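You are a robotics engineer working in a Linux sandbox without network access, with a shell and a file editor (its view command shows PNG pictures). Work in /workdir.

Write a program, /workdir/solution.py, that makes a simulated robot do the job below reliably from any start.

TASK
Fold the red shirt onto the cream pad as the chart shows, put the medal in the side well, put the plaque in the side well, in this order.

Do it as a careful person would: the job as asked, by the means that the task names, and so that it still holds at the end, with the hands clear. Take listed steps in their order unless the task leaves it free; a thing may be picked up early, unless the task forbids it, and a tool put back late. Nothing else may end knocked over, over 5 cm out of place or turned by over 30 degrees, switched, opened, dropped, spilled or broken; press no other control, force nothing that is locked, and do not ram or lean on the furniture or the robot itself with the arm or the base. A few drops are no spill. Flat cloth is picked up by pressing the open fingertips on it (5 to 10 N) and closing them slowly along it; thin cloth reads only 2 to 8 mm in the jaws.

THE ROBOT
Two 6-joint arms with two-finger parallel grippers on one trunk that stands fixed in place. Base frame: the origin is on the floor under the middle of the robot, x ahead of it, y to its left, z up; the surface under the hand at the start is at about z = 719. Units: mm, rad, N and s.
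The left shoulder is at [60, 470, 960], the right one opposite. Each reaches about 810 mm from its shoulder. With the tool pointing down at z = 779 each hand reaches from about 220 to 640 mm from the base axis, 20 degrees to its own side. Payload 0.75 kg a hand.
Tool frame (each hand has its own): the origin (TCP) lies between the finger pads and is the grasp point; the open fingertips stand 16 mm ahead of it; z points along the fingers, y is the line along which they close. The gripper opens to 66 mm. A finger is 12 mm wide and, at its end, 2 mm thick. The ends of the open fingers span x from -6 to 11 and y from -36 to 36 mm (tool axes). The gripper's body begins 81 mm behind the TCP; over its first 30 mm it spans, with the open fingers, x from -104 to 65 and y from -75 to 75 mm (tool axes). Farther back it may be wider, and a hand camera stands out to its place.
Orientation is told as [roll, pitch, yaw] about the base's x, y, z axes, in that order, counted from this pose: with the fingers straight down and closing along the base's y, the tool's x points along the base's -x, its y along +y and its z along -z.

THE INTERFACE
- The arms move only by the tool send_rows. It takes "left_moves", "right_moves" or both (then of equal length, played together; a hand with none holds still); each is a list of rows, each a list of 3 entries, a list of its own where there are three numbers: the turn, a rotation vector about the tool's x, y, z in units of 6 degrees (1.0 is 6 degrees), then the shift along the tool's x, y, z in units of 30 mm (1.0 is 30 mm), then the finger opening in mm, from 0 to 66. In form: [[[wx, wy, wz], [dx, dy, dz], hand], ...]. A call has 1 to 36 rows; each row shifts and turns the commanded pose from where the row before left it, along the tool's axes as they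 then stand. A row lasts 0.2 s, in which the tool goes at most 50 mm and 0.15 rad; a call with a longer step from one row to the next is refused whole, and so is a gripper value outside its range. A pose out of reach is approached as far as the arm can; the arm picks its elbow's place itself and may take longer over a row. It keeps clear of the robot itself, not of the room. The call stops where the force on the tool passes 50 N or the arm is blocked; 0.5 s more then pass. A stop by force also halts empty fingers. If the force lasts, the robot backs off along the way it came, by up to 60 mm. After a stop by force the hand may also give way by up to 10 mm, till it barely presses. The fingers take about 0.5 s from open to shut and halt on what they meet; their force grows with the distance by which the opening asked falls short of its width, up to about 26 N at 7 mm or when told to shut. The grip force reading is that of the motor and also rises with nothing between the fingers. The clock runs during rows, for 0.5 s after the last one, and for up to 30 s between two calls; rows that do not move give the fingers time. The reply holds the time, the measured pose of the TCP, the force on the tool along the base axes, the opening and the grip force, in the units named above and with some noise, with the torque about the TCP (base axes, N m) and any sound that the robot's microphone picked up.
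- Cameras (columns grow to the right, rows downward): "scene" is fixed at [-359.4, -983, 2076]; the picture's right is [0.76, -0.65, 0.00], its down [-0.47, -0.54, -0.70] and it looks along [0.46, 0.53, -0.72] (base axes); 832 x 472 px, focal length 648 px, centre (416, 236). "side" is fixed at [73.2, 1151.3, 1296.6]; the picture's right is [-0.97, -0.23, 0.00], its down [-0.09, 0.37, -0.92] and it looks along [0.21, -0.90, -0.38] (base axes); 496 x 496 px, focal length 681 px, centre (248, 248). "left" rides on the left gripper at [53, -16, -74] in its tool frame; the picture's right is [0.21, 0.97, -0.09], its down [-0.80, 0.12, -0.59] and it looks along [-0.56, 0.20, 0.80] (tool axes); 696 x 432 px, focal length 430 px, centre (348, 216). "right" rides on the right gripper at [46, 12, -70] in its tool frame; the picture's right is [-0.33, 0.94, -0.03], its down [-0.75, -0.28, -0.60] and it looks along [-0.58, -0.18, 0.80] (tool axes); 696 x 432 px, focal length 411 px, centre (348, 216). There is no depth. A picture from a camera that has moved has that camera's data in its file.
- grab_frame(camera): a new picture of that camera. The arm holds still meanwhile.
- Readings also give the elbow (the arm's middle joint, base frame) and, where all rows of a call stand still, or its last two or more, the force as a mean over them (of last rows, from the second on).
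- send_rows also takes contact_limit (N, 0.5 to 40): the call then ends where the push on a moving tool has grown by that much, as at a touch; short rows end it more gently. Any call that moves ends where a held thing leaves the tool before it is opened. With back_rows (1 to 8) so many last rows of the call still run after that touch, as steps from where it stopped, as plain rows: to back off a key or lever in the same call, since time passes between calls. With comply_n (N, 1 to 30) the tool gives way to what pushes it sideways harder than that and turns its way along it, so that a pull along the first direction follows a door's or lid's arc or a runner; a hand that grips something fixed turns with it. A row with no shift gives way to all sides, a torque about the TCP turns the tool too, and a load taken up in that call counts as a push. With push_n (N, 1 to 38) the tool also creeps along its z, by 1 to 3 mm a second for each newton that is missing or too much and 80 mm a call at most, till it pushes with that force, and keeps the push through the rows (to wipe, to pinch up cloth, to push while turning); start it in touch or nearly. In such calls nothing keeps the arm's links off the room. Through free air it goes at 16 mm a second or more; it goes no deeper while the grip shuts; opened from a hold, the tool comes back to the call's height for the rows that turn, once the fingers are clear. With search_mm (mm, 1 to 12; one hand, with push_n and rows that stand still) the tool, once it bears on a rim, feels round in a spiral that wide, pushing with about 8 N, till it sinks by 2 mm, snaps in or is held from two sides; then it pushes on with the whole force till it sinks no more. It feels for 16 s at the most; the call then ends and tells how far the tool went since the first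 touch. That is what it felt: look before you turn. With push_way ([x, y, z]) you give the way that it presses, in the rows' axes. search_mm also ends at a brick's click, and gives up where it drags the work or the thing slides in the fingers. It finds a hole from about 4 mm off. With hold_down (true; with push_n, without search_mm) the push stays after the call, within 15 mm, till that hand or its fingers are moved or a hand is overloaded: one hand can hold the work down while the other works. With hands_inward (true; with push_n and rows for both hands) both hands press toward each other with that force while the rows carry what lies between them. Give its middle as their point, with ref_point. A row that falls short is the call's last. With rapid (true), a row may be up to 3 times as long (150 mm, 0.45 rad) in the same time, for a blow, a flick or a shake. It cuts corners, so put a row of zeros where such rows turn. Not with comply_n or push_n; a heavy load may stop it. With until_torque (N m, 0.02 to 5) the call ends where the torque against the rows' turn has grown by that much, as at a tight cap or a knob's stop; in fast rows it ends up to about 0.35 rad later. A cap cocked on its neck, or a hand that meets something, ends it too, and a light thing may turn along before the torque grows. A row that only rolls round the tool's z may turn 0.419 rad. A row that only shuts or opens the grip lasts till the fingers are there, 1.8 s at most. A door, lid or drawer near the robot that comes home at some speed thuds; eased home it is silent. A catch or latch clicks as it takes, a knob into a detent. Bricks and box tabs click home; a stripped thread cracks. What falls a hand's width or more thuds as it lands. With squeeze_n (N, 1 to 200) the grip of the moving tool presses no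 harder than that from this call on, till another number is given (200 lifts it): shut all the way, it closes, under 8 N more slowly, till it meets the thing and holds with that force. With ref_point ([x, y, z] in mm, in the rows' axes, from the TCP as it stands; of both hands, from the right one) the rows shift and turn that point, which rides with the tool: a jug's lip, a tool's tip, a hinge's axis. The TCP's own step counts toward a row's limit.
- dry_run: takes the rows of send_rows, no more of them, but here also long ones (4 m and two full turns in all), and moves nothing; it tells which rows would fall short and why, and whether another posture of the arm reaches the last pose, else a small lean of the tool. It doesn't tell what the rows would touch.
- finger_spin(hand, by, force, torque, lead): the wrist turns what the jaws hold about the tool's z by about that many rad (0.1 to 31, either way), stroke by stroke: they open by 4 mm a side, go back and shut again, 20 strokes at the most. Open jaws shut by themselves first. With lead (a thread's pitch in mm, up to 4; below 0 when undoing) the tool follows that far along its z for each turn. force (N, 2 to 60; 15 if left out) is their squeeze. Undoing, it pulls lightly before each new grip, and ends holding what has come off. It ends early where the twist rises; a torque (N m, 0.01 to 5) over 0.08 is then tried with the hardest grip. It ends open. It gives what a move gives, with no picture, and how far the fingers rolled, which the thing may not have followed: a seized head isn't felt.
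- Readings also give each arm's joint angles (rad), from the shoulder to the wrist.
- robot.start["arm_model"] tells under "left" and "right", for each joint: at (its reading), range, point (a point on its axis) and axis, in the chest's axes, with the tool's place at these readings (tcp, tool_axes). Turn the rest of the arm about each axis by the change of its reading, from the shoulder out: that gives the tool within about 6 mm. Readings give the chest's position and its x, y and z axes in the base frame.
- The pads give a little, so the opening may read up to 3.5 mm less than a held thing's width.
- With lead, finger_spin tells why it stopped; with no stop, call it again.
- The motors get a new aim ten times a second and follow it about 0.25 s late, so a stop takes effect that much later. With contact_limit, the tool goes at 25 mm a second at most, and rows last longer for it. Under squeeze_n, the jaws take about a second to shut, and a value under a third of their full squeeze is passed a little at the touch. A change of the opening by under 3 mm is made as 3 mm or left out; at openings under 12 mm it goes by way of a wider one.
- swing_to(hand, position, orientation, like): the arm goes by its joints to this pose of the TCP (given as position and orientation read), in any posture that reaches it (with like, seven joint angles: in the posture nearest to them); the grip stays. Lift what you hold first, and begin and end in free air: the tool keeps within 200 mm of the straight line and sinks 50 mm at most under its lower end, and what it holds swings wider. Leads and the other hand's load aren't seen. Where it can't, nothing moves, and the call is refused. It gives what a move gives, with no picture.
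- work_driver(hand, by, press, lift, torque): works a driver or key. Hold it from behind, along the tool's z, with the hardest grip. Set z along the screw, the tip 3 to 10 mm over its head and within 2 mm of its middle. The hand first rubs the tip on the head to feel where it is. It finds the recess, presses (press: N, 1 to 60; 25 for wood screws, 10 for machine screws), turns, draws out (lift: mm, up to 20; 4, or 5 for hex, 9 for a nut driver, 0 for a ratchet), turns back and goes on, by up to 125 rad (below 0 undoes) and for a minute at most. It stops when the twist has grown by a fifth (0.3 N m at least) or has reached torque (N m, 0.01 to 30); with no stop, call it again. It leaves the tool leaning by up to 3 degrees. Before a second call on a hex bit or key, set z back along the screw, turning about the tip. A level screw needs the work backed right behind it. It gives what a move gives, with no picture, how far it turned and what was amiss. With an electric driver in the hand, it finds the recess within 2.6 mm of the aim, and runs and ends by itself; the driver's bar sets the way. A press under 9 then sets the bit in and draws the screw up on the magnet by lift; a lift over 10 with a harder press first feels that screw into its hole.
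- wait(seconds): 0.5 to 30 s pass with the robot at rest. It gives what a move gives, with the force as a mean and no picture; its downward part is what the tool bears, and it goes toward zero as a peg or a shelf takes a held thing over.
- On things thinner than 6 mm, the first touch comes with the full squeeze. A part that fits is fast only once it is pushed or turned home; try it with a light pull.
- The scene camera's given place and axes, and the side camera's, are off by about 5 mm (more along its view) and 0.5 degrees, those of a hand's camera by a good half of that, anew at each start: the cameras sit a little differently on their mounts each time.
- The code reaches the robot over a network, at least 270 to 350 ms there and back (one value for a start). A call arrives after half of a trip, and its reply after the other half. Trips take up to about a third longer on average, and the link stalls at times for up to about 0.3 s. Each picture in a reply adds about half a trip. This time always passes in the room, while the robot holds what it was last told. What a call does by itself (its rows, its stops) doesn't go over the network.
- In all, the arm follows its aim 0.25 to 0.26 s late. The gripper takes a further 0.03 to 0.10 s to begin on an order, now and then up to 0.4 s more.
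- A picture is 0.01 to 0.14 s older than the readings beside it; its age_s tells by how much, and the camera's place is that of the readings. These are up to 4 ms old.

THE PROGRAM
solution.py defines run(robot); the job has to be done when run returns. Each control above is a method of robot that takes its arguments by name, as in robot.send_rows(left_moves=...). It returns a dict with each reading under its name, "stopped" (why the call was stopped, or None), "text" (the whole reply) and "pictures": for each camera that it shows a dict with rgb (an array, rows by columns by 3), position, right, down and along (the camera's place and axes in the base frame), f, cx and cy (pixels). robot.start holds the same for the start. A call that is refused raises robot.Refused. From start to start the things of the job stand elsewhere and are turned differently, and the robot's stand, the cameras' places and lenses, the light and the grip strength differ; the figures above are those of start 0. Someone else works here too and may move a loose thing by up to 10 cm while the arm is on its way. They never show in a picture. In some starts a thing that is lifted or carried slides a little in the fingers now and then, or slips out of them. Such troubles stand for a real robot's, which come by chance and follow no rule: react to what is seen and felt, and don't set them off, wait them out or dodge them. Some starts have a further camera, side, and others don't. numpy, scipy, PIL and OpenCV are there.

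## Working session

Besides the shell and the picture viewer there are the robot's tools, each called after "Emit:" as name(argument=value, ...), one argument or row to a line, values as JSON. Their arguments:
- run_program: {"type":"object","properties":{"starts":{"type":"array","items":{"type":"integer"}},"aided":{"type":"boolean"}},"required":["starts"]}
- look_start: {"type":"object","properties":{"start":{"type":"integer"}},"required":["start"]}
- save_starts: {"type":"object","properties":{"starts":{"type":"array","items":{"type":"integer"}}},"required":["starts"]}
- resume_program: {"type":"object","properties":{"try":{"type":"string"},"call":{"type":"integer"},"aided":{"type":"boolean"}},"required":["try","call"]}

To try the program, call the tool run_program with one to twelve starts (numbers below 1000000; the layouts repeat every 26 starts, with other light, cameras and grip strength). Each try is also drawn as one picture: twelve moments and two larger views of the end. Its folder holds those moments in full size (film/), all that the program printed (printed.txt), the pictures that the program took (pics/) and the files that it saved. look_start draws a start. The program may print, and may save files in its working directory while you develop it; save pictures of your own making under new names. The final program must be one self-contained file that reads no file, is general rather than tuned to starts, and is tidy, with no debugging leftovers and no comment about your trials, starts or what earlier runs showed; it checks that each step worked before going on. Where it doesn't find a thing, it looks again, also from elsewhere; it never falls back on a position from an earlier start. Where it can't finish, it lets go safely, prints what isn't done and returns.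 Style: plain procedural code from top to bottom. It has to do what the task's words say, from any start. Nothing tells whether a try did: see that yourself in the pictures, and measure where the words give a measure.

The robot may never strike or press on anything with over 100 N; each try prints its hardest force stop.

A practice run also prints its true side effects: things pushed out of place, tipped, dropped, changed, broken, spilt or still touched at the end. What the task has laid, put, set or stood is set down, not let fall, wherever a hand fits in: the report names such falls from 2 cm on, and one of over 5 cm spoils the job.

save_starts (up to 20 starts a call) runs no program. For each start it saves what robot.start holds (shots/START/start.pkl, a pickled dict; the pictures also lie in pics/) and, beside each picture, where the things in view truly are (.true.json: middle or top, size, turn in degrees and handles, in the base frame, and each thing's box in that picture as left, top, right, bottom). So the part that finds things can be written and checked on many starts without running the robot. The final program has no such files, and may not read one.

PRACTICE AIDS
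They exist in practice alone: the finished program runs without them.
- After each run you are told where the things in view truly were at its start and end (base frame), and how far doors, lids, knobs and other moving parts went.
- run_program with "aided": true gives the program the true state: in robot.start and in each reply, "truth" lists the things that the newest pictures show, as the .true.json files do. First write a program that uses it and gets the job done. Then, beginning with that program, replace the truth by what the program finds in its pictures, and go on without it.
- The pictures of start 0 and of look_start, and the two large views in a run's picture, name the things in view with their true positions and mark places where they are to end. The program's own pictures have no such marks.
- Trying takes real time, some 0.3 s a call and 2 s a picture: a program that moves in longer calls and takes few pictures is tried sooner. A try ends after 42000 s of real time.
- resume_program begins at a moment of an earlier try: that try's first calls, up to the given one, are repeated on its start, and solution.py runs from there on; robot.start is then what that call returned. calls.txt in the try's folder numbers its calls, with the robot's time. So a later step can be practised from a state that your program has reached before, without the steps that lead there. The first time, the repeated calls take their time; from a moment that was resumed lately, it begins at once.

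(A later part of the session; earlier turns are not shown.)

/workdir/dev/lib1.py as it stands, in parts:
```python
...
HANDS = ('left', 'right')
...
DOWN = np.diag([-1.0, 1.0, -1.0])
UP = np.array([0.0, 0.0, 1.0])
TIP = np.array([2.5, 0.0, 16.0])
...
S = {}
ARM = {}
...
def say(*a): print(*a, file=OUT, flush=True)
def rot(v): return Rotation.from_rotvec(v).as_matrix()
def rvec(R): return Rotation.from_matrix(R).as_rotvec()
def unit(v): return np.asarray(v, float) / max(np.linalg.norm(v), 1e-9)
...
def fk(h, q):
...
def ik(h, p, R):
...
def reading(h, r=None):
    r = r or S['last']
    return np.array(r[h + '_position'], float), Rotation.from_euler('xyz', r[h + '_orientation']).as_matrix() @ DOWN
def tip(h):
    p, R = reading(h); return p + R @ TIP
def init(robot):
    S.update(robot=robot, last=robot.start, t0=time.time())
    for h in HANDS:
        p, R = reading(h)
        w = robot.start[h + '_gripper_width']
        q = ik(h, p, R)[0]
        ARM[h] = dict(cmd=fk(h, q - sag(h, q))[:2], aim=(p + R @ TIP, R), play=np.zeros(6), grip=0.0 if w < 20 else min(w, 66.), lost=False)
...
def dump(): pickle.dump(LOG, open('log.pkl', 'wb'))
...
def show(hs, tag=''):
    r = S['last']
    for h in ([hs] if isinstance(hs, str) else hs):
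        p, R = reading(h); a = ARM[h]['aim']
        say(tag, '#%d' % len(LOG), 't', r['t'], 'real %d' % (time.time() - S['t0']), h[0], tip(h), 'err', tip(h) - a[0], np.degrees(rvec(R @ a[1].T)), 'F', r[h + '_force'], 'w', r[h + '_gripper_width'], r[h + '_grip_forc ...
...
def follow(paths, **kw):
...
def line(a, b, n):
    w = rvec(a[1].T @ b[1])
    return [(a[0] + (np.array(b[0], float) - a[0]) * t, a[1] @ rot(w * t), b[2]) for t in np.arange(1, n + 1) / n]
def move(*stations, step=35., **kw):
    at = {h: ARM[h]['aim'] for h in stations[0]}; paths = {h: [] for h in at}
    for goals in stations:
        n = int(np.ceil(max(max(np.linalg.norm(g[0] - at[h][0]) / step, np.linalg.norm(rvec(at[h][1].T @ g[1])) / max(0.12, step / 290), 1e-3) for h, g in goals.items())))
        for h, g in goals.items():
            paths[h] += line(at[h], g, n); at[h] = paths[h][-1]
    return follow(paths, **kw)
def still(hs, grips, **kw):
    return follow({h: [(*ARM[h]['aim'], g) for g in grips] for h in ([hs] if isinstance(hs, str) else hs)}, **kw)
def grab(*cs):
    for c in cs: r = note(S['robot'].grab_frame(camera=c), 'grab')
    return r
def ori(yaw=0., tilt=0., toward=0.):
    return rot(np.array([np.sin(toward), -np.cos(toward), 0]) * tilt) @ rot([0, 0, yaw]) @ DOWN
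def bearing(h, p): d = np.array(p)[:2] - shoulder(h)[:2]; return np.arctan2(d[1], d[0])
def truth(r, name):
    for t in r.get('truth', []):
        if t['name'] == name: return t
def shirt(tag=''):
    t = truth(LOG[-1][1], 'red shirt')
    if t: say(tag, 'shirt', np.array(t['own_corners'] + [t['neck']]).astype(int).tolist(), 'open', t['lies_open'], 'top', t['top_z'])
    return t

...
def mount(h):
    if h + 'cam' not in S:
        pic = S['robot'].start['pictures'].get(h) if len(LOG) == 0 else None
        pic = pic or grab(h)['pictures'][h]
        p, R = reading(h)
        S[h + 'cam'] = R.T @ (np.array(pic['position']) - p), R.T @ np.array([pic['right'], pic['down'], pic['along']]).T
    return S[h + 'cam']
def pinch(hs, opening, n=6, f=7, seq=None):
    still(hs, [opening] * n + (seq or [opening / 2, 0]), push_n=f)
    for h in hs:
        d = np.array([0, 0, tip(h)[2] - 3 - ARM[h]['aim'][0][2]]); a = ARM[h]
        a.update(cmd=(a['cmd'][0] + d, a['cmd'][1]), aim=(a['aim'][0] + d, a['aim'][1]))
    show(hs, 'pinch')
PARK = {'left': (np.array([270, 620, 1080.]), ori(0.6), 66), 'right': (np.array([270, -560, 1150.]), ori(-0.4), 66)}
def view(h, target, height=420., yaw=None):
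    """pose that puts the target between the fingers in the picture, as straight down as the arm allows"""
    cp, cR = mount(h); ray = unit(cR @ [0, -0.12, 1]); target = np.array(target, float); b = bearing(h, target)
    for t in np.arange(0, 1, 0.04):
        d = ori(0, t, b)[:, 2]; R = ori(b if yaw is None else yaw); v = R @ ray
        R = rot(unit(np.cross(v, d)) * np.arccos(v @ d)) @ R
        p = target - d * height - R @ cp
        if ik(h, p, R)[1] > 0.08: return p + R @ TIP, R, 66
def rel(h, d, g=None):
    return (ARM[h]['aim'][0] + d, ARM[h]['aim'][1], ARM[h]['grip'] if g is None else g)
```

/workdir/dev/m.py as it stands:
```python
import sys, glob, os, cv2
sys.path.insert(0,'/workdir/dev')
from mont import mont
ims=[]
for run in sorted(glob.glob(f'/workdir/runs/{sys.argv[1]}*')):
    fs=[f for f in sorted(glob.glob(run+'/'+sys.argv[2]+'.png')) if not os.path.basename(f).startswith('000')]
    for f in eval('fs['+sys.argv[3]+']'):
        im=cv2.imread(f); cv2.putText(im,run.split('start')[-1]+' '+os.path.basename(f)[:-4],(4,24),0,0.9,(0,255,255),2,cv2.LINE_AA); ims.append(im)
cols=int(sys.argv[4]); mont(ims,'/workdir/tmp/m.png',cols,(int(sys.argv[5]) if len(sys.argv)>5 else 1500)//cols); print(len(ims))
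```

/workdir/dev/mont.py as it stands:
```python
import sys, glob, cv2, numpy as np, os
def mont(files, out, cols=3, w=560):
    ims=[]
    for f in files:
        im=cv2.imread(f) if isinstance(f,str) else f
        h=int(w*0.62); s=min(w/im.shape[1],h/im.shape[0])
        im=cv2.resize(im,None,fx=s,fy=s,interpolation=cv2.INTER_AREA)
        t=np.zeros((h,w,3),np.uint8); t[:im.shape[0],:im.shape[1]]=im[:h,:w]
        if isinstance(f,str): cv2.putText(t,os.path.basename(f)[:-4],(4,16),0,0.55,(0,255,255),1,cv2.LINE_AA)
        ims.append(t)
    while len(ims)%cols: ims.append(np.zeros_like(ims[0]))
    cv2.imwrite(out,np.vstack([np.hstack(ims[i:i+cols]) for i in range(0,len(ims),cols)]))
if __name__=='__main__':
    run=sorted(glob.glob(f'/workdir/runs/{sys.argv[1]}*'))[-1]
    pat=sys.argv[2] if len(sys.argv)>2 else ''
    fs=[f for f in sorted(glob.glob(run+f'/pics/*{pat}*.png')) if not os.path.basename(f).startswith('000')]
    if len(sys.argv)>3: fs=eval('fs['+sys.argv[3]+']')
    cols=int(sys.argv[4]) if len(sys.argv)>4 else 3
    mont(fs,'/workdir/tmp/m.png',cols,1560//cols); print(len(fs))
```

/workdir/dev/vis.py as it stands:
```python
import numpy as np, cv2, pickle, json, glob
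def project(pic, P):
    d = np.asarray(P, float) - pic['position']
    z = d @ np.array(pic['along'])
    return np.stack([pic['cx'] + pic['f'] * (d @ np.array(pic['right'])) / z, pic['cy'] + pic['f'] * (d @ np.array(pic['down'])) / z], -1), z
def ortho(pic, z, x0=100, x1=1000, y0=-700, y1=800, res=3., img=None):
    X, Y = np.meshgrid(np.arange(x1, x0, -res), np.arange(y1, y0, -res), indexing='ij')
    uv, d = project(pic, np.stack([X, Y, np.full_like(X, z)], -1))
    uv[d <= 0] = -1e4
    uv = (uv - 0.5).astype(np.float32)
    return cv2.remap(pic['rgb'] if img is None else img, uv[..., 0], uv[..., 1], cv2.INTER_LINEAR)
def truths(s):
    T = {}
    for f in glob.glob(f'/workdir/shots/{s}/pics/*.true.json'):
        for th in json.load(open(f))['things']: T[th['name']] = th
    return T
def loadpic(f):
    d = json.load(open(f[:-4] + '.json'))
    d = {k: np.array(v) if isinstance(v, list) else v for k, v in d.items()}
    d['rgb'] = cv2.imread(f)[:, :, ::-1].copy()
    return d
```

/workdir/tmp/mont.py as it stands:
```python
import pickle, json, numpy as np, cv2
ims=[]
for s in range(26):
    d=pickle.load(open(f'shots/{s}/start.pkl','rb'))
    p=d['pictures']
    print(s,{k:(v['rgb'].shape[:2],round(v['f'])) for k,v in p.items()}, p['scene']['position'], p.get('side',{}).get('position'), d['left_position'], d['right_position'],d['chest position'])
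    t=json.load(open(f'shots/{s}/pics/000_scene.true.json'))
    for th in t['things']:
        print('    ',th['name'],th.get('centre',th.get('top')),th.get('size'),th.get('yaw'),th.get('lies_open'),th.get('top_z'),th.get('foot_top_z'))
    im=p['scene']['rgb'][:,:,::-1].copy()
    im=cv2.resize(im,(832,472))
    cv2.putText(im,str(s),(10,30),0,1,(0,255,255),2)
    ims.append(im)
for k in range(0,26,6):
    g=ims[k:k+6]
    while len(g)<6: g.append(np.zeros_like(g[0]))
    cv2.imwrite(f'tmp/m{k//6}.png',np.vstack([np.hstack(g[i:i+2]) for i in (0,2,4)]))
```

View /workdir/tmp/m.png

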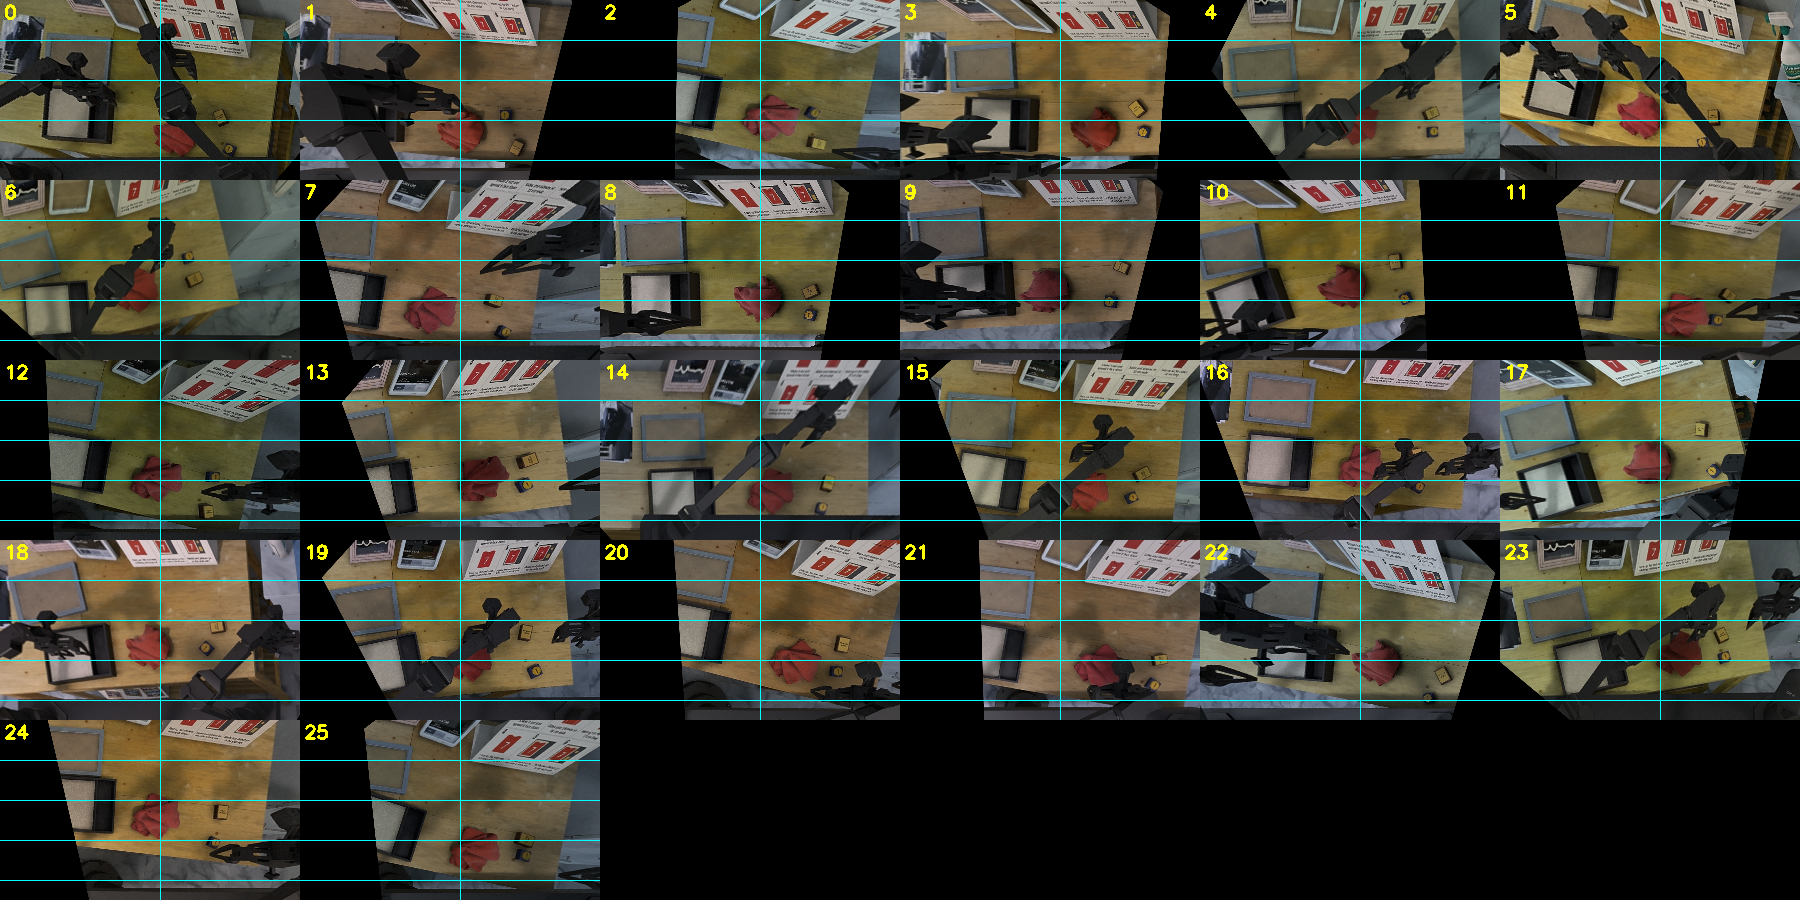

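```bash
cd /workdir && python3 - <<'E'
s=open('dev/lib1.py').read()
s=s.replace("def rot(v): return Rotation.from_rotvec(v).as_matrix()","def rot(v): return cv2.Rodrigues(np.array(v, float))[0]")
i=s.index("def view(h, target")
j=s.index("def rel(h")
s=s[:i]+'''def view(h, target, height=420., axis=None):
    """pose that puts the target between the fingers in the picture, as straight down as the arm allows"""
    cp, cR = mount(h); ray = unit(cR @ [0, -0.1, 1]); target = np.array(target, float); b = bearing(h, target); best = None
    now = ik(h, ARM[h]['aim'][0] - ARM[h]['aim'][1] @ TIP, ARM[h]['aim'][1])[0]
    for t in np.arange(0, 1, 0.06):
        for yaw in np.arange(-3.1, 3.1, 0.15):
            d = ori(0, t, b)[:, 2]; R = ori(b + yaw); v = R @ ray
            R = rot(unit(np.cross(v, d)) * np.arccos(v @ d)) @ R
            p = target - d * height - R @ cp
            q, m = ik(h, p, R)
            cost = t + 0.02 * abs(q[5] - now[5]) + (0 if axis is None else 0.5 * abs((R @ cR[:, 0]) @ axis))
            if m > 0.08 and q[4] > 0.25 and (best is None or cost < best[0]): best = cost, p + R @ TIP, R
    return best[1], best[2], 66
def joints(h, pose): return ik(h, pose[0] - pose[1] @ TIP, pose[1])[0]
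def swing(goals, lift=0.):
    """free move by the joints"""
    paths = {h: line(ARM[h]['aim'], rel(h, lift * UP), int(np.ceil(lift / 45))) if lift else [] for h in goals}
    at = {h: paths[h][-1] if lift else ARM[h]['aim'] for h in goals}
    qs = {h: (joints(h, at[h]), joints(h, g)) for h, g in goals.items()}
    n = int(np.ceil(max(np.max(np.abs(b - a) / [.12, .12, .12, .2, .2, .3]) for a, b in qs.values()) + 1e-3))
    for h, (a, b) in qs.items():
        for t in np.arange(1, n + 1) / n:
            p, R = fk(h, a + (b - a) * t)[:2]; paths[h].append((p + R @ TIP, R, goals[h][2]))
    return follow(paths)
def flat(h, p, yaw, g, slack=0.8, least=0.15):
    """pose with both fingertips level, closing as near to the wish as the arm allows"""
    p = np.array(p, float); b = bearing(h, p); best = None
    for d in np.arange(-slack, slack + .01, 0.1):
        s = 1.0 if np.cos(yaw + d - b) > 0 else -1.0
        for t in np.arange(least, 0.95, 0.04):
            R = ori(yaw + d, s * t, yaw + d)
            if ik(h, p - R @ TIP, R)[1] > 0.06:
                if best is None or t + 0.3 * abs(d) < best[0]: best = t + 0.3 * abs(d), R
                break
    if best is None: say('NO FLAT', h, p); return at(h, p, b, g)
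    return p, best[1], g
def yaw_of(h):
    R = ARM[h]['aim'][1]; z = R[:, 2]; k = np.cross(z, -UP)
    M = rot(unit(k) * np.arccos(np.clip(-z[2], -1, 1))) @ R @ DOWN
    return np.arctan2(M[1, 0], M[0, 0])
def above(pose, dz, g=None): return (pose[0] + dz * UP, pose[1], pose[2] if g is None else g)
def variant():
    return {376.5: 0, 411.3: 1, 435.7: 2, 379.7: 3, 428.9: 4, 387.5: 5}.get(S['f'], 0)
'''+s[j:]
s=s.replace("        p, R = reading(h)\n        S[h + 'cam']","        p, R = reading(h)\n        if h == 'left': S['f'] = pic['f']\n        S[h + 'cam']")
open('dev/lib2.py','w').write(s)
E
cat > dev/e7.py <<'E'
def run(robot):
    init(robot); mount('left'); mount('right'); V=variant()
    z=truth(robot.start,'medal')['foot_top_z'][0]; edge=240
    sh=truth(robot.start,'red shirt'); c=np.array(sh['centre']); c[2]=z
    d=np.array(sh['own_corners'][3])-c; psi=np.arctan2(d[1],d[0])-np.pi/2; H=rot([0,0,psi])
    p=c+H@[-6,114,0]; yaw=psi-np.pi/2
    g=flat('left',p,yaw,50)
    move({'left':above(g,100),'right':at('right',c+H@[0,-150,200],np.pi/2,40,.2)},step=45)
    move({'left':above(g,5)}); show('left')
    pinch(['left'],50,n=3,seq=[0])
    move(*[{'left':at('left',c+H@[0,dy,dz],yaw,0,.2)} for dy,dz in((150,170),(220,260),(260,290))]); t=shirt()
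    B=np.array(t['own_corners'][2]); B[2]=z
    g=flat('right',B+H@[-25,15,0],psi+np.pi/2,40)
    move({'right':above(g,60)},{'right':above(g,5)}); show('right'); grab('right')
    pinch(['right'],40,n=3,seq=[0])
    def both(x,y,dz,w,g=0): return {'left':at('left',[x,y+w/2,z+dz],-np.pi/2,g,.3),'right':at('right',[x,y-w/2,z+dz],np.pi/2,g,.3)}
    move(both(420,60,300,330),both(420,20,400,385)); show(HANDS); shirt(); grab('scene')
    if V==2:
        move(*[both(420+dx,20,400+dz,385) for dx,dz in((50,30),(-50,0),(50,30),(-50,0),(0,0))],step=110); grab('scene'); shirt()
    if V==0:
        move(both(300,20,370,385),both(340,20,290,385),both(560,20,40,385),both(610,20,12,385))
    else:
        move(both(660,20,370,385),both(620,20,290,385),both(400,20,40,385),both(350,20,12,385))
    show(HANDS); shirt(); grab('scene')
    still(HANDS,[45,45,45])
    swing({'left':view('left',[450,120,z],560),'right':view('right',[450,-80,z],560)},lift=90); show(HANDS); shirt(); grab('left','right','scene')
    dump()
E
cat dev/lib2.py dev/e7.py > solution.py
```

```text
(no output)
```

Emit:
run_program(
  starts=[8,34,60],
  aided=true,
)

```text
start 8: the program ran to its end; ended at 35 s after 16 calls; force stops 0; side effects: none; picture: runs/013_start8/film.png
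truly, at the start (base frame, mm): red shirt middle [399.0, -20.0, 746.0], its own corners (two of the hem, then the upper outer ends) [[344.0, -24.0, 727.0], [405.0, -16.0, 726.0], [408.0, -90.0, 726.0], [400.0, 103.0, 726.0]], the middle of its top edge [455.0, -4.0, 726.0], 22% lying open; medal middle [324.0, -254.0, 735.0], turned -107.0 degrees; side well top [395.0, 351.0, 730.0], turned -89.0 degrees; plaque middle [437.0, -257.0, 733.0], turned -157.0 degrees; shadow box middle [392.0, 461.0, 740.0], turned -89.0 degrees
truly, at the end (base frame, mm): red shirt middle [483.0, 7.0, 735.0], its own corners (two of the hem, then the upper outer ends) [[289.0, 161.0, 736.0], [298.0, -146.0, 737.0], [612.0, -190.0, 727.0], [621.0, 210.0, 728.0]], the middle of its top edge [578.0, 19.0, 726.0], 67% lying open; medal middle [324.0, -254.0, 735.0], turned -107.0 degrees; side well top [395.0, 351.0, 730.0], turned -89.0 degrees; plaque middle [437.0, -257.0, 733.0], turned -157.0 degrees
truly, parts that move: white frame strut turns from 0 (shut) to 38 (open) degrees: 38.4 at the start, 38.4 to 38.4 on the way, 38.4 at the end

start 34: the program ran to its end; ended at 37 s after 16 calls; force stops 0; side effects: none; picture: runs/013_start34/film.png
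truly, at the start (base frame, mm): red shirt middle [399.0, -20.0, 746.0], its own corners (two of the hem, then the upper outer ends) [[344.0, -24.0, 727.0], [405.0, -16.0, 726.0], [408.0, -90.0, 726.0], [400.0, 103.0, 726.0]], the middle of its top edge [455.0, -4.0, 726.0], 22% lying open; medal middle [324.0, -254.0, 735.0], turned -107.0 degrees; side well top [395.0, 351.0, 730.0], turned -89.0 degrees; plaque middle [437.0, -257.0, 733.0], turned -157.0 degrees; shadow box middle [392.0, 461.0, 740.0], turned -89.0 degrees
truly, at the end (base frame, mm): red shirt middle [477.0, 10.0, 734.0], its own corners (two of the hem, then the upper outer ends) [[677.0, 159.0, 729.0], [654.0, -147.0, 735.0], [370.0, -198.0, 733.0], [350.0, 220.0, 732.0]], the middle of its top edge [500.0, 12.0, 730.0], 65% lying open; medal middle [324.0, -254.0, 735.0], turned -107.0 degrees; side well top [395.0, 351.0, 730.0], turned -89.0 degrees; plaque middle [437.0, -257.0, 733.0], turned -157.0 degrees

start 60: the program ran to its end; ended at 40 s after 18 calls; force stops 0; side effects: none; picture: runs/013_start60/film.png
truly, at the start (base frame, mm): red shirt middle [399.0, -20.0, 746.0], its own corners (two of the hem, then the upper outer ends) [[344.0, -24.0, 727.0], [405.0, -16.0, 726.0], [408.0, -90.0, 726.0], [400.0, 103.0, 726.0]], the middle of its top edge [455.0, -4.0, 726.0], 22% lying open; medal middle [324.0, -254.0, 735.0], turned -107.0 degrees; side well top [395.0, 351.0, 730.0], turned -89.0 degrees; plaque middle [437.0, -257.0, 733.0], turned -157.0 degrees
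truly, at the end (base frame, mm): red shirt middle [482.0, 11.0, 733.0], its own corners (two of the hem, then the upper outer ends) [[660.0, 159.0, 726.0], [667.0, -137.0, 737.0], [378.0, -201.0, 731.0], [365.0, 230.0, 727.0]], the middle of its top edge [506.0, 15.0, 730.0], 64% lying open; medal middle [324.0, -254.0, 735.0], turned -107.0 degrees; side well top [395.0, 351.0, 730.0], turned -89.0 degrees; plaque middle [437.0, -257.0, 733.0], turned -157.0 degrees
```

```bash
cd /workdir && cat runs/013_start34/out.txt && python3 dev/m.py 013 'pics/*' '-5:' 5 2000
```

```text
 #2 t 4.4 real 4 l [391.7  95.4 728.7] err [-2.2  1.3 -1.3] [ 0.3 -0.1 -0.2] F [0.5, -0.5, 0.8] w 49.9 0.0 
pinch #3 t 6.8 real 21 l [399.9  96.6 724.8] err [5.9 2.6 3. ] [-0.2 -0.6  0.4] F [0.8, 2.8, 7.3] w 3.4 23.3 
 shirt [[321, 129, 727], [406, 113, 726], [440, -41, 740], [398, 241, 1015], [480, 187, 788]] open 0.32 top 1032.0
 #5 t 12.6 real 60 r [412.  -26.9 731.1] err [-3.1 -1.1  1.1] [-0.5  0.2 -0. ] F [-2.8, -3.9, 5.2] w 40.0 0.3 
pinch #7 t 19.6 real 106 r [415.  -22.3 731. ] err [-0.1  3.5  3. ] [ 0.4 -0.3  0.4] F [-1.0, -1.3, 8.8] w 4.0 9.1 
 #8 t 23.2 real 129 l [ 418.4  209.1 1118.5] err [-1.6 -3.4 -6.5] [0.4 0.2 0.5] F [-1.8, 3.0, -2.8] w 3.1 22.9 
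 #8 t 23.2 real 129 r [ 417.7 -169.8 1123.7] err [-2.3  2.7 -1.3] [ 0.1 -0.4 -0. ] F [1.2, 0.1, -0.9] w 4.0 8.0 
 shirt [[437, 141, 784], [442, -142, 814], [431, -189, 1115], [417, 213, 1121], [488, 7, 988]] open 0.24 top 1141.0
 #10 t 29.0 real 166 l [346.2 211.8 733.9] err [-3.8 -0.7 -3.1] [0.5 0.1 0.2] F [-0.6, -0.5, 1.1] w 3.1 22.7 
 #10 t 29.0 real 166 r [ 348.8 -172.7  735. ] err [-1.2 -0.2 -2. ] [-0.3  0.3 -0.3] F [0.8, -0.1, 1.6] w 4.0 8.9 
 shirt [[677, 159, 729], [654, -147, 735], [361, -191, 732], [349, 221, 735], [500, 12, 730]] open 0.65 top 772.0
 #13 t 35.2 real 193 l [ 442.8  111.3 1182.9] err [-1.2 -3.4 -3.9] [ 0.2  0.1 -0.2] F [-4.1, 2.5, -3.9] w 66.0 0.1 
 #13 t 35.2 real 193 r [ 435.2 -105.3 1180.6] err [ 1.2  1.  -0.9] [-0.   0.1 -0.4] F [-2.1, -3.7, -2.9] w 66.0 0.0 
 shirt [[677, 159, 729], [654, -147, 735], [370, -198, 733], [350, 220, 732], [500, 12, 730]] open 0.65 top 772.0
15
```

View /workdir/tmp/m.png

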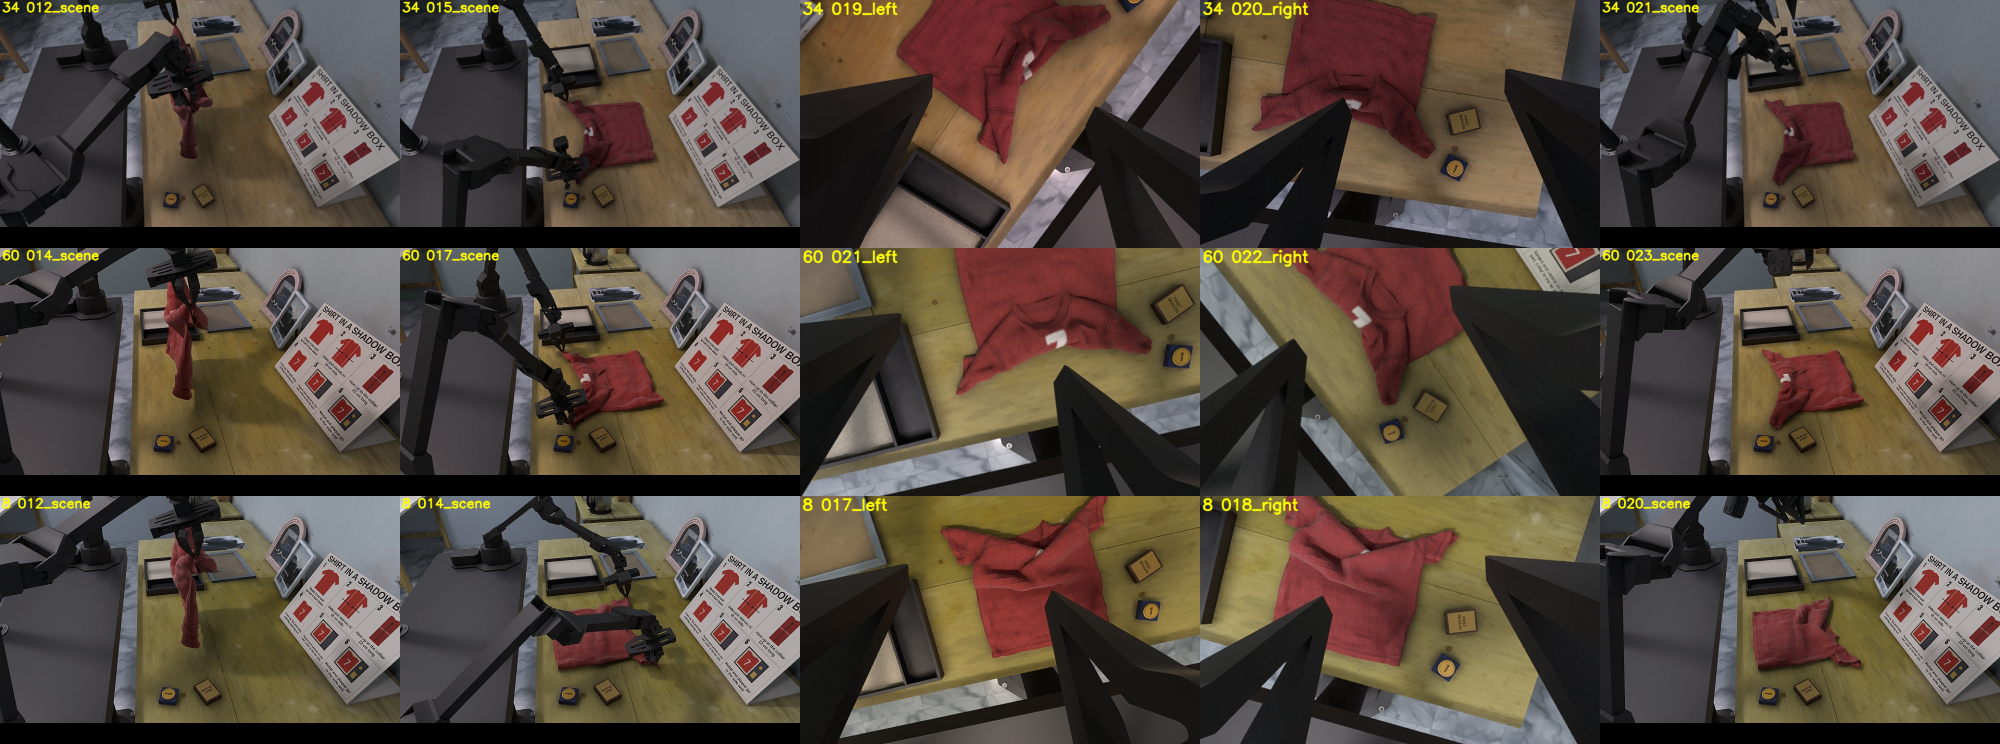

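```bash
cd /workdir && cat > dev/o.py <<'E'
# orthophotos of hand pictures: o.py run glob slice cols [res] [x0 x1 y0 y1]
import sys, glob, os, cv2, pickle
sys.path.insert(0,'/workdir/dev')
from vis import *
a=sys.argv; res=float(a[5]) if len(a)>5 else 1.5
x0,x1,y0,y1=map(float,a[6:10]) if len(a)>6 else (180,780,-380,320)
ims=[]
for run in sorted(glob.glob(f'/workdir/runs/{a[1]}*')):
    n=int(run.split('start')[-1].split('_')[0]); T=truths(n%26); z=(T.get('plaque') or T['medal'])['foot_top_z'][0]
    fs=[f for f in sorted(glob.glob(run+'/pics/'+a[2]+'.png')) if not os.path.basename(f).startswith('000')]
    for f in eval('fs['+a[3]+']'):
        im=ortho(loadpic(f),z+5,x0,x1,y0,y1,res)[:,:,::-1].copy()
        im=cv2.convertScaleAbs(im,alpha=1.45)
        for x in range(0,1000,100):
            for y in range(-700,900,100): cv2.drawMarker(im,(int((y1-y)/res),int((x1-x)/res)),(255,255,0) if (x,y)!=(400,0) else (0,255,0),cv2.MARKER_CROSS,5 if y else 11)
        cv2.putText(im,str(n)+' '+os.path.basename(f)[:-4],(4,18),0,0.6,(0,255,255),2,cv2.LINE_AA); ims.append(im)
c=int(a[4])
while len(ims)%c: ims.append(0*im)
cv2.imwrite('/workdir/tmp/m.png',np.vstack([np.hstack(ims[i:i+c]) for i in range(0,len(ims),c)])); print(len(ims))
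E
python3 dev/o.py 013_start[36] '*[lr][ei][fg]*t' '-2:' 2 1.0 280 720 -300 300
```

```text
4
```

View /workdir/tmp/m.png

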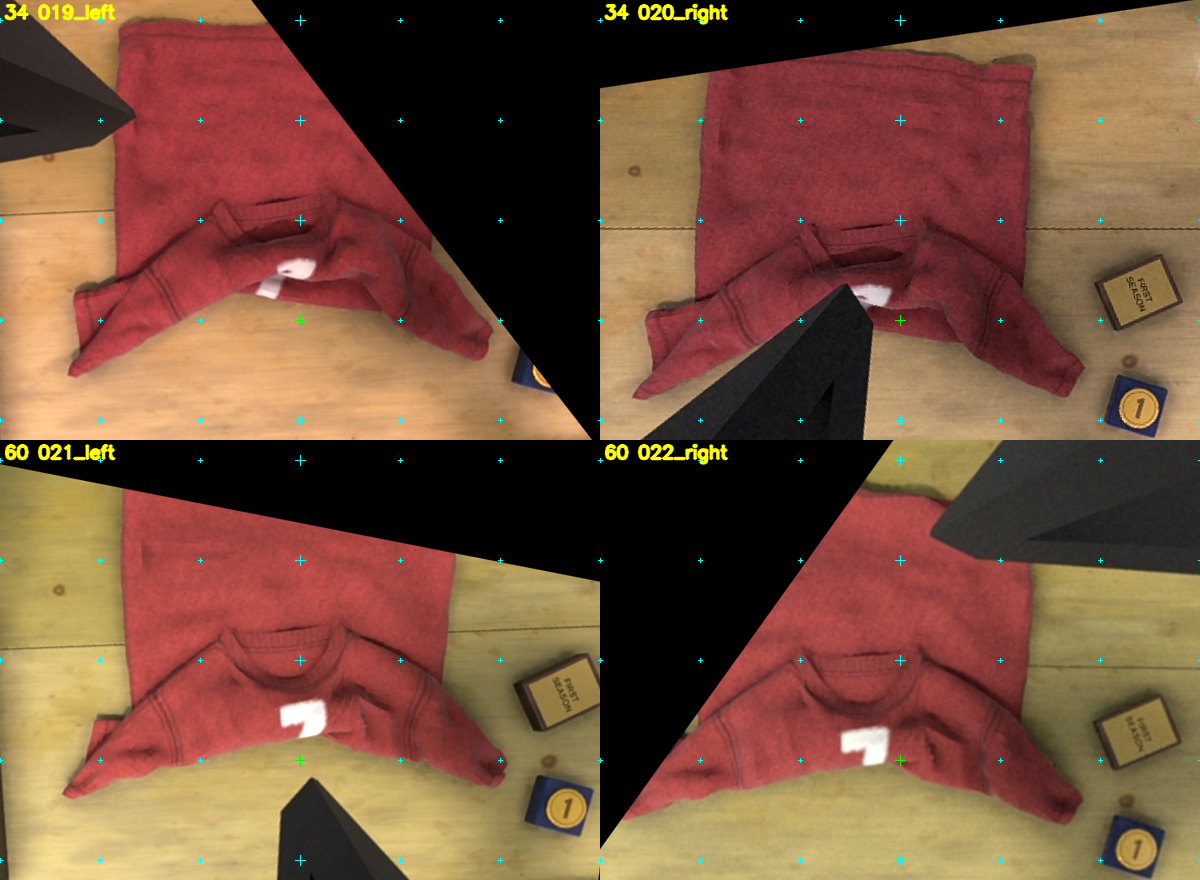

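```bash
cd /workdir && cat > dev/e8.py <<'E'
def corners(z):
    t=shirt(); P=np.array(t['own_corners']+[t['neck']]); P[:,2]=z; return P
def look(cl,cr,h=560):
    swing({'left':view('left',cl,h),'right':view('right',cr,h)},lift=90); grab('left','right')
def take(goals,n=2):
    swing({h:above(g,110) for h,g in goals.items()})
    move({h:above(g,4) for h,g in goals.items()})
    pinch(list(goals),next(iter(goals.values()))[2],n=n,seq=[0])
def run(robot):
    init(robot); mount('left'); mount('right'); V=variant()
    z=truth(robot.start,'medal')['foot_top_z'][0]; edge=240
    sh=truth(robot.start,'red shirt'); c=np.array(sh['centre']); c[2]=z
    d=np.array(sh['own_corners'][3])-c; psi=np.arctan2(d[1],d[0])-np.pi/2; H=rot([0,0,psi])
    p=c+H@[-6,114,0]; yaw=psi-np.pi/2
    g=flat('left',p,yaw,50)
    move({'left':above(g,100),'right':at('right',c+H@[0,-150,200],np.pi/2,40,.2)},step=45)
    move({'left':above(g,3)})
    pinch(['left'],50,n=2,seq=[0])
    move(*[{'left':at('left',c+H@[0,dy,dz],yaw,0,.2)} for dy,dz in((150,170),(220,260),(260,290))])
    B=corners(z)[2]
    g=flat('right',B+H@[-20,15,0],psi+np.pi/2,40)
    move({'right':above(g,60)},{'right':above(g,2)})
    pinch(['right'],40,n=2,seq=[0])
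    a=-0.45; F=rot([0,0,a]); o=np.array([400,80,z])
    def both(x,dz,w): return {'left':at('left',o+F@[x,w/2,dz],-np.pi/2+a,0,.3),'right':at('right',o+F@[x,-w/2,dz],np.pi/2+a,0,.3)}
    move(both(20,300,340),both(100,400,445)); show(HANDS); shirt()
    move(both(300,370,445),both(270,290,445),both(50,40,445),both(0,15,445)); show(HANDS)
    still(HANDS,[45,45])
    look([520,60,z],[480,0,z],600)
    C,D,B,A,N=corners(z)
    # side hold
    t=[0.75,0.5,0.15][V]; sp=B+F@[70,100,0]
    G=B+(sp-B)*t+F@[-12,8,0]; ug=255-100*t-8; vg=345+70*t-12
    Dg=D+F@[-15,13,0]
    take({'left':flat('left',G,-np.pi/2+a+.5,36),'right':flat('right',Dg,a+np.pi/2,36)})
    yl,yr=yaw_of('left'),yaw_of('right'); say('yaws',yl,yr)
    turn=-np.pi/2-a; xf=edge+30; yh=-200; fl=ug-90; fr=55
    def side(xl,zl,xr,zr,k=1.): return {'left':at('left',[xf+xl,yh+vg-8,z+zl],yl+turn*k,0,.3),'right':at('right',[xf+xr,yh+23,z+zr],yr+turn*k,0,.3)}
    m=side(180,fl+280,220,fr+280,.6); m['left']=at('left',m['left'][0]-[0,70,0],yl+turn*.6,0,.3)
    move({h:rel(h,120*UP) for h in HANDS},m,side(260,fl+370,260,fr+370)); show(HANDS); shirt(); grab('scene','side') if 'side' in robot.start['pictures'] else grab('scene')
    move(side(400,fl+360,400,fr+360),side(345,fl+320,345,fr+320),side(-(fl-55)*.33,fl+70,0,fr+70)); show(HANDS); shirt(); grab('scene')
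    move(side(5,fl+5,5,fr+5),side(fl-10,18,fr-10,18)); shirt()
    still(HANDS,[40,40])
    look([450,100,z],[450,-40,z],600)
    shirt()
    dump()
E
cat dev/lib2.py dev/e8.py > solution.py
```

```text
(no output)
```

Emit:
run_program(
  starts=[8,34,60],
  aided=true,
)

```text
start 8: the program ran to its end; ended at 61 s after 25 calls; force stops 0; side effects: none; picture: runs/014_start8/film.png
truly, at the start (base frame, mm): red shirt middle [399.0, -20.0, 746.0], its own corners (two of the hem, then the upper outer ends) [[344.0, -24.0, 727.0], [405.0, -16.0, 726.0], [408.0, -90.0, 726.0], [400.0, 103.0, 726.0]], the middle of its top edge [455.0, -4.0, 726.0], 22% lying open; medal middle [324.0, -254.0, 735.0], turned -107.0 degrees; side well top [395.0, 351.0, 730.0], turned -89.0 degrees; plaque middle [437.0, -257.0, 733.0], turned -157.0 degrees; shadow box middle [392.0, 461.0, 740.0], turned -89.0 degrees
truly, at the end (base frame, mm): red shirt middle [380.0, 29.0, 735.0], its own corners (two of the hem, then the upper outer ends) [[476.0, -173.0, 726.0], [307.0, -183.0, 740.0], [266.0, 150.0, 741.0], [585.0, 120.0, 745.0]], the middle of its top edge [328.0, 82.0, 730.0], 57% lying open; medal middle [324.0, -254.0, 735.0], turned -107.0 degrees; side well top [390.0, 356.0, 730.0], turned -89.0 degrees; plaque middle [437.0, -257.0, 733.0], turned -157.0 degrees

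start 34: the program ran to its end; ended at 58 s after 25 calls; force stops 0; side effects: none; picture: runs/014_start34/film.png
truly, at the start (base frame, mm): red shirt middle [399.0, -20.0, 746.0], its own corners (two of the hem, then the upper outer ends) [[344.0, -24.0, 727.0], [405.0, -16.0, 726.0], [408.0, -90.0, 726.0], [400.0, 103.0, 726.0]], the middle of its top edge [455.0, -4.0, 726.0], 22% lying open; medal middle [324.0, -254.0, 735.0], turned -107.0 degrees; side well top [395.0, 351.0, 730.0], turned -89.0 degrees; plaque middle [437.0, -257.0, 733.0], turned -157.0 degrees; shadow box middle [392.0, 461.0, 740.0], turned -89.0 degrees
truly, at the end (base frame, mm): red shirt middle [378.0, 25.0, 735.0], its own corners (two of the hem, then the upper outer ends) [[491.0, -178.0, 731.0], [292.0, -176.0, 744.0], [318.0, 149.0, 774.0], [574.0, 128.0, 742.0]], the middle of its top edge [323.0, 49.0, 730.0], 51% lying open; medal middle [324.0, -254.0, 735.0], turned -107.0 degrees; plaque middle [437.0, -257.0, 733.0], turned -157.0 degrees

start 60: the program ran to its end; ended at 67 s after 25 calls; force stops 0; side effects: none; picture: runs/014_start60/film.png
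truly, at the start (base frame, mm): red shirt middle [399.0, -20.0, 746.0], its own corners (two of the hem, then the upper outer ends) [[344.0, -24.0, 727.0], [405.0, -16.0, 726.0], [408.0, -90.0, 726.0], [400.0, 103.0, 726.0]], the middle of its top edge [455.0, -4.0, 726.0], 22% lying open; medal middle [324.0, -254.0, 735.0], turned -107.0 degrees; side well top [395.0, 351.0, 730.0], turned -89.0 degrees; plaque middle [437.0, -257.0, 733.0], turned -157.0 degrees
truly, at the end (base frame, mm): red shirt middle [386.0, 21.0, 736.0], its own corners (two of the hem, then the upper outer ends) [[480.0, -179.0, 726.0], [301.0, -158.0, 750.0], [371.0, 113.0, 770.0], [568.0, 136.0, 741.0]], the middle of its top edge [335.0, 25.0, 731.0], 48% lying open; medal middle [324.0, -254.0, 735.0], turned -107.0 degrees; plaque middle [437.0, -257.0, 733.0], turned -157.0 degrees
```

```bash
cd /workdir && R=$(ls runs | tail -1 | cut -c1-3) && cat runs/${R}_start34/out.txt && python3 dev/m.py $R 'pics/*[te]' ':' 6 2100
```

```text
pinch #3 t 6.6 real 17 l [397.2  95.8 724.7] err [3.3 1.8 3. ] [-0.3 -0.3  0.4] F [-1.2, 2.9, 7.5] w 3.1 23.3 
 shirt [[324, 134, 726], [408, 114, 726], [440, -40, 739], [397, 242, 1015], [480, 189, 789]] open 0.32 top 1032.0
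pinch #6 t 15.0 real 79 r [421.3 -20.  731.2] err [1.2 4.9 3. ] [ 0.8 -0.4  0.3] F [-1.4, -3.4, 7.8] w 3.4 23.0 
 #7 t 18.5 real 104 l [ 582.6  231.3 1119. ] err [-4.2 -5.6 -6. ] [ 0.5  0.4 -0.4] F [-5.8, 2.4, -4.8] w 3.1 22.7 
 #7 t 18.5 real 104 r [ 391.3 -161.7 1117.3] err [-2.   2.1 -7.7] [-0.2 -0.1 -0.1] F [1.1, -0.1, -1.4] w 3.4 23.0 
 shirt [[560, 133, 788], [452, -123, 811], [395, -176, 1108], [583, 236, 1120], [538, 6, 1008]] open 0.22 top 1135.0
 #8 t 23.7 real 141 l [492.9 277.6 739.5] err [-3.9 -2.7 -0.5] [ 0.2  0.2 -0.3] F [2.1, -1.1, -2.6] w 2.8 23.2 
 #8 t 23.7 real 141 r [ 302.2 -120.7  733.7] err [-1.  -0.3 -6.3] [-0.3  0.1 -0.2] F [0.6, 0.2, 1.8] w 3.4 23.2 
 shirt [[739, 68, 726], [596, -196, 737], [316, -146, 734], [498, 285, 732], [505, 26, 732]] open 0.71 top 758.0
pinch #15 t 36.7 real 193 l [ 364.8 -113.2  729.3] err [ 2.8 -9.4  3. ] [-1.2 -0.8  0. ] F [-1.6, 6.0, 7.0] w 4.3 23.2 
pinch #15 t 36.7 real 193 r [ 588.4 -175.3  729.2] err [0.2 2.5 3. ] [ 0.4 -0.3  0.1] F [-4.6, -1.2, 7.8] w 3.4 23.4 
yaws -1.420796326794897 1.1207963267948964
 #16 t 41.5 real 238 l [ 511.1  126.8 1186.5] err [-18.9 -33.2 -15.5] [-0.1  1.1 -3.6] F [-1.2, -7.5, -3.0] w 3.7 23.1 
 #16 t 41.5 real 238 r [ 515.  -150.1 1147.1] err [-15.   26.9  -2.9] [1.5 0.1 2.7] F [-4.3, 4.5, -3.6] w 3.4 22.7 
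 shirt [[539, -155, 876], [495, -155, 1136], [501, 98, 1144], [592, 146, 797], [568, 69, 1046]] open 0.13 top 1200.0
 #19 t 47.7 real 294 l [250.9 152.  894.2] err [-1.9 -8.  -7.8] [-0.2 -0.2 -0.3] F [2.1, -4.4, -0.3] w 3.1 22.1 
 #19 t 47.7 real 294 r [ 266.5 -172.4  845.7] err [-3.5  4.6 -4.3] [0.3 0.1 0.1] F [0.8, 2.2, 1.2] w 3.4 23.0 
 shirt [[491, -176, 732], [247, -179, 841], [224, 134, 853], [577, 126, 744], [341, 62, 777]] open 0.58 top 902.0
 shirt [[490, -176, 731], [290, -177, 737], [341, 145, 766], [575, 127, 743], [324, 57, 730]] open 0.51 top 768.0
 shirt [[491, -178, 731], [292, -176, 744], [318, 149, 774], [574, 128, 742], [323, 49, 730]] open 0.51 top 777.0
21
```

```bash
cd /workdir && python3 dev/m.py 014 'pics/*[te]' ':' 7 2100; cat runs/014_start8/out.txt | tail -12;  cat runs/014_start60/out.txt | tail -12; cp tmp/m.png tmp/m2.png;  python3 dev/o.py 014 '*right' ':' 2 1.2 180 780 -260 330
```

```text
21
 shirt [[740, 67, 731], [604, -199, 737], [321, -153, 731], [511, 283, 733], [508, 22, 731]] open 0.72 top 750.0
pinch #15 t 40.2 real 199 l [ 401.3 -109.1  729. ] err [  7.7 -13.2   3. ] [-1.4 -0.9 -0.1] F [-2.1, 3.4, 7.5] w 3.8 6.9 
pinch #15 t 40.2 real 199 r [ 599.5 -180.   729.4] err [3.4 0.8 3. ] [ 0.2 -0.5  0.3] F [-5.5, -2.6, 8.1] w 1.7 29.3 
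yaws -1.520796326794897 1.1207963267948964
 #16 t 44.9 real 232 l [ 528.7  165.2 1161.7] err [ -1.3 -12.3 -15.3] [ 0.5  0.3 -0.3] F [-3.1, 1.7, -3.4] w 3.6 6.8 
 #16 t 44.9 real 232 r [ 528.5 -173.5 1143.4] err [-1.5  3.5 -6.6] [-0.2  0.2  0.6] F [-3.7, -1.9, -2.9] w 1.7 28.8 
 shirt [[483, -150, 864], [516, -176, 1143], [486, 124, 1095], [632, 129, 796], [602, 105, 1056]] open 0.22 top 1170.0
 #19 t 51.0 real 273 l [263.2 165.9 869.5] err [  2.1 -11.6  -7.5] [-0.3 -0.4 -0. ] F [0.2, -0.8, 0.5] w 3.6 6.1 
 #19 t 51.0 real 273 r [ 271.1 -177.4  842.4] err [ 1.1 -0.4 -7.6] [-0.1  0.1 -0.1] F [0.5, 0.6, 0.9] w 1.7 28.6 
 shirt [[476, -171, 726], [261, -182, 845], [211, 126, 812], [583, 118, 747], [333, 93, 769]] open 0.62 top 877.0
 shirt [[476, -172, 726], [302, -179, 740], [261, 154, 736], [583, 119, 746], [326, 92, 730]] open 0.57 top 753.0
 shirt [[476, -173, 726], [307, -183, 740], [266, 150, 741], [585, 120, 745], [328, 82, 730]] open 0.57 top 766.0
 shirt [[745, 74, 726], [610, -193, 736], [318, -149, 733], [507, 284, 731], [503, 26, 731]] open 0.73 top 762.0
pinch #15 t 44.6 real 245 l [ 328.5 -139.1  729.9] err [  1.8 -11.5   3. ] [-1.6 -0.8 -0.3] F [-3.0, 6.4, 8.5] w 5.4 24.6 
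pinch #15 t 44.6 real 245 r [ 605.3 -172.7  730.1] err [3.2 2.1 3. ] [ 0.4 -0.4  0.2] F [-6.0, -1.5, 8.3] w 3.8 5.0 
yaws -1.5207963267948972 1.020796326794896
 #16 t 49.5 real 287 l [ 522.4  117.2 1221.3] err [ -7.6 -18.3 -15.7] [ 0.1  0.2 -1.3] F [2.3, -4.6, 0.7] w 4.6 24.8 
 #16 t 49.5 real 287 r [ 527.1 -169.3 1143.5] err [-2.9  7.7 -6.5] [0.2 0.2 1.3] F [-4.6, 0.6, -2.7] w 3.8 5.9 
 shirt [[527, -168, 869], [508, -169, 1135], [503, 104, 1209], [546, 137, 791], [598, 61, 1035]] open 0.13 top 1232.0
 #19 t 55.7 real 335 l [237.8 126.9 928.4] err [-3.5 -8.6 -8.6] [-0.4 -0.1 -0.2] F [1.1, -6.8, -0.6] w 4.6 24.8 
 #19 t 55.7 real 335 r [ 268.3 -173.5  844.7] err [-1.7  3.5 -5.3] [ 0.4  0.2 -0. ] F [0.0, 4.2, 1.9] w 4.3 6.8 
 shirt [[481, -173, 726], [250, -175, 841], [215, 116, 926], [553, 150, 742], [346, 25, 776]] open 0.55 top 939.0
 shirt [[482, -177, 726], [296, -172, 736], [373, 109, 739], [565, 139, 741], [335, 27, 731]] open 0.48 top 769.0
 shirt [[480, -179, 726], [301, -158, 750], [371, 113, 770], [568, 136, 741], [335, 25, 731]] open 0.48 top 770.0
6
```

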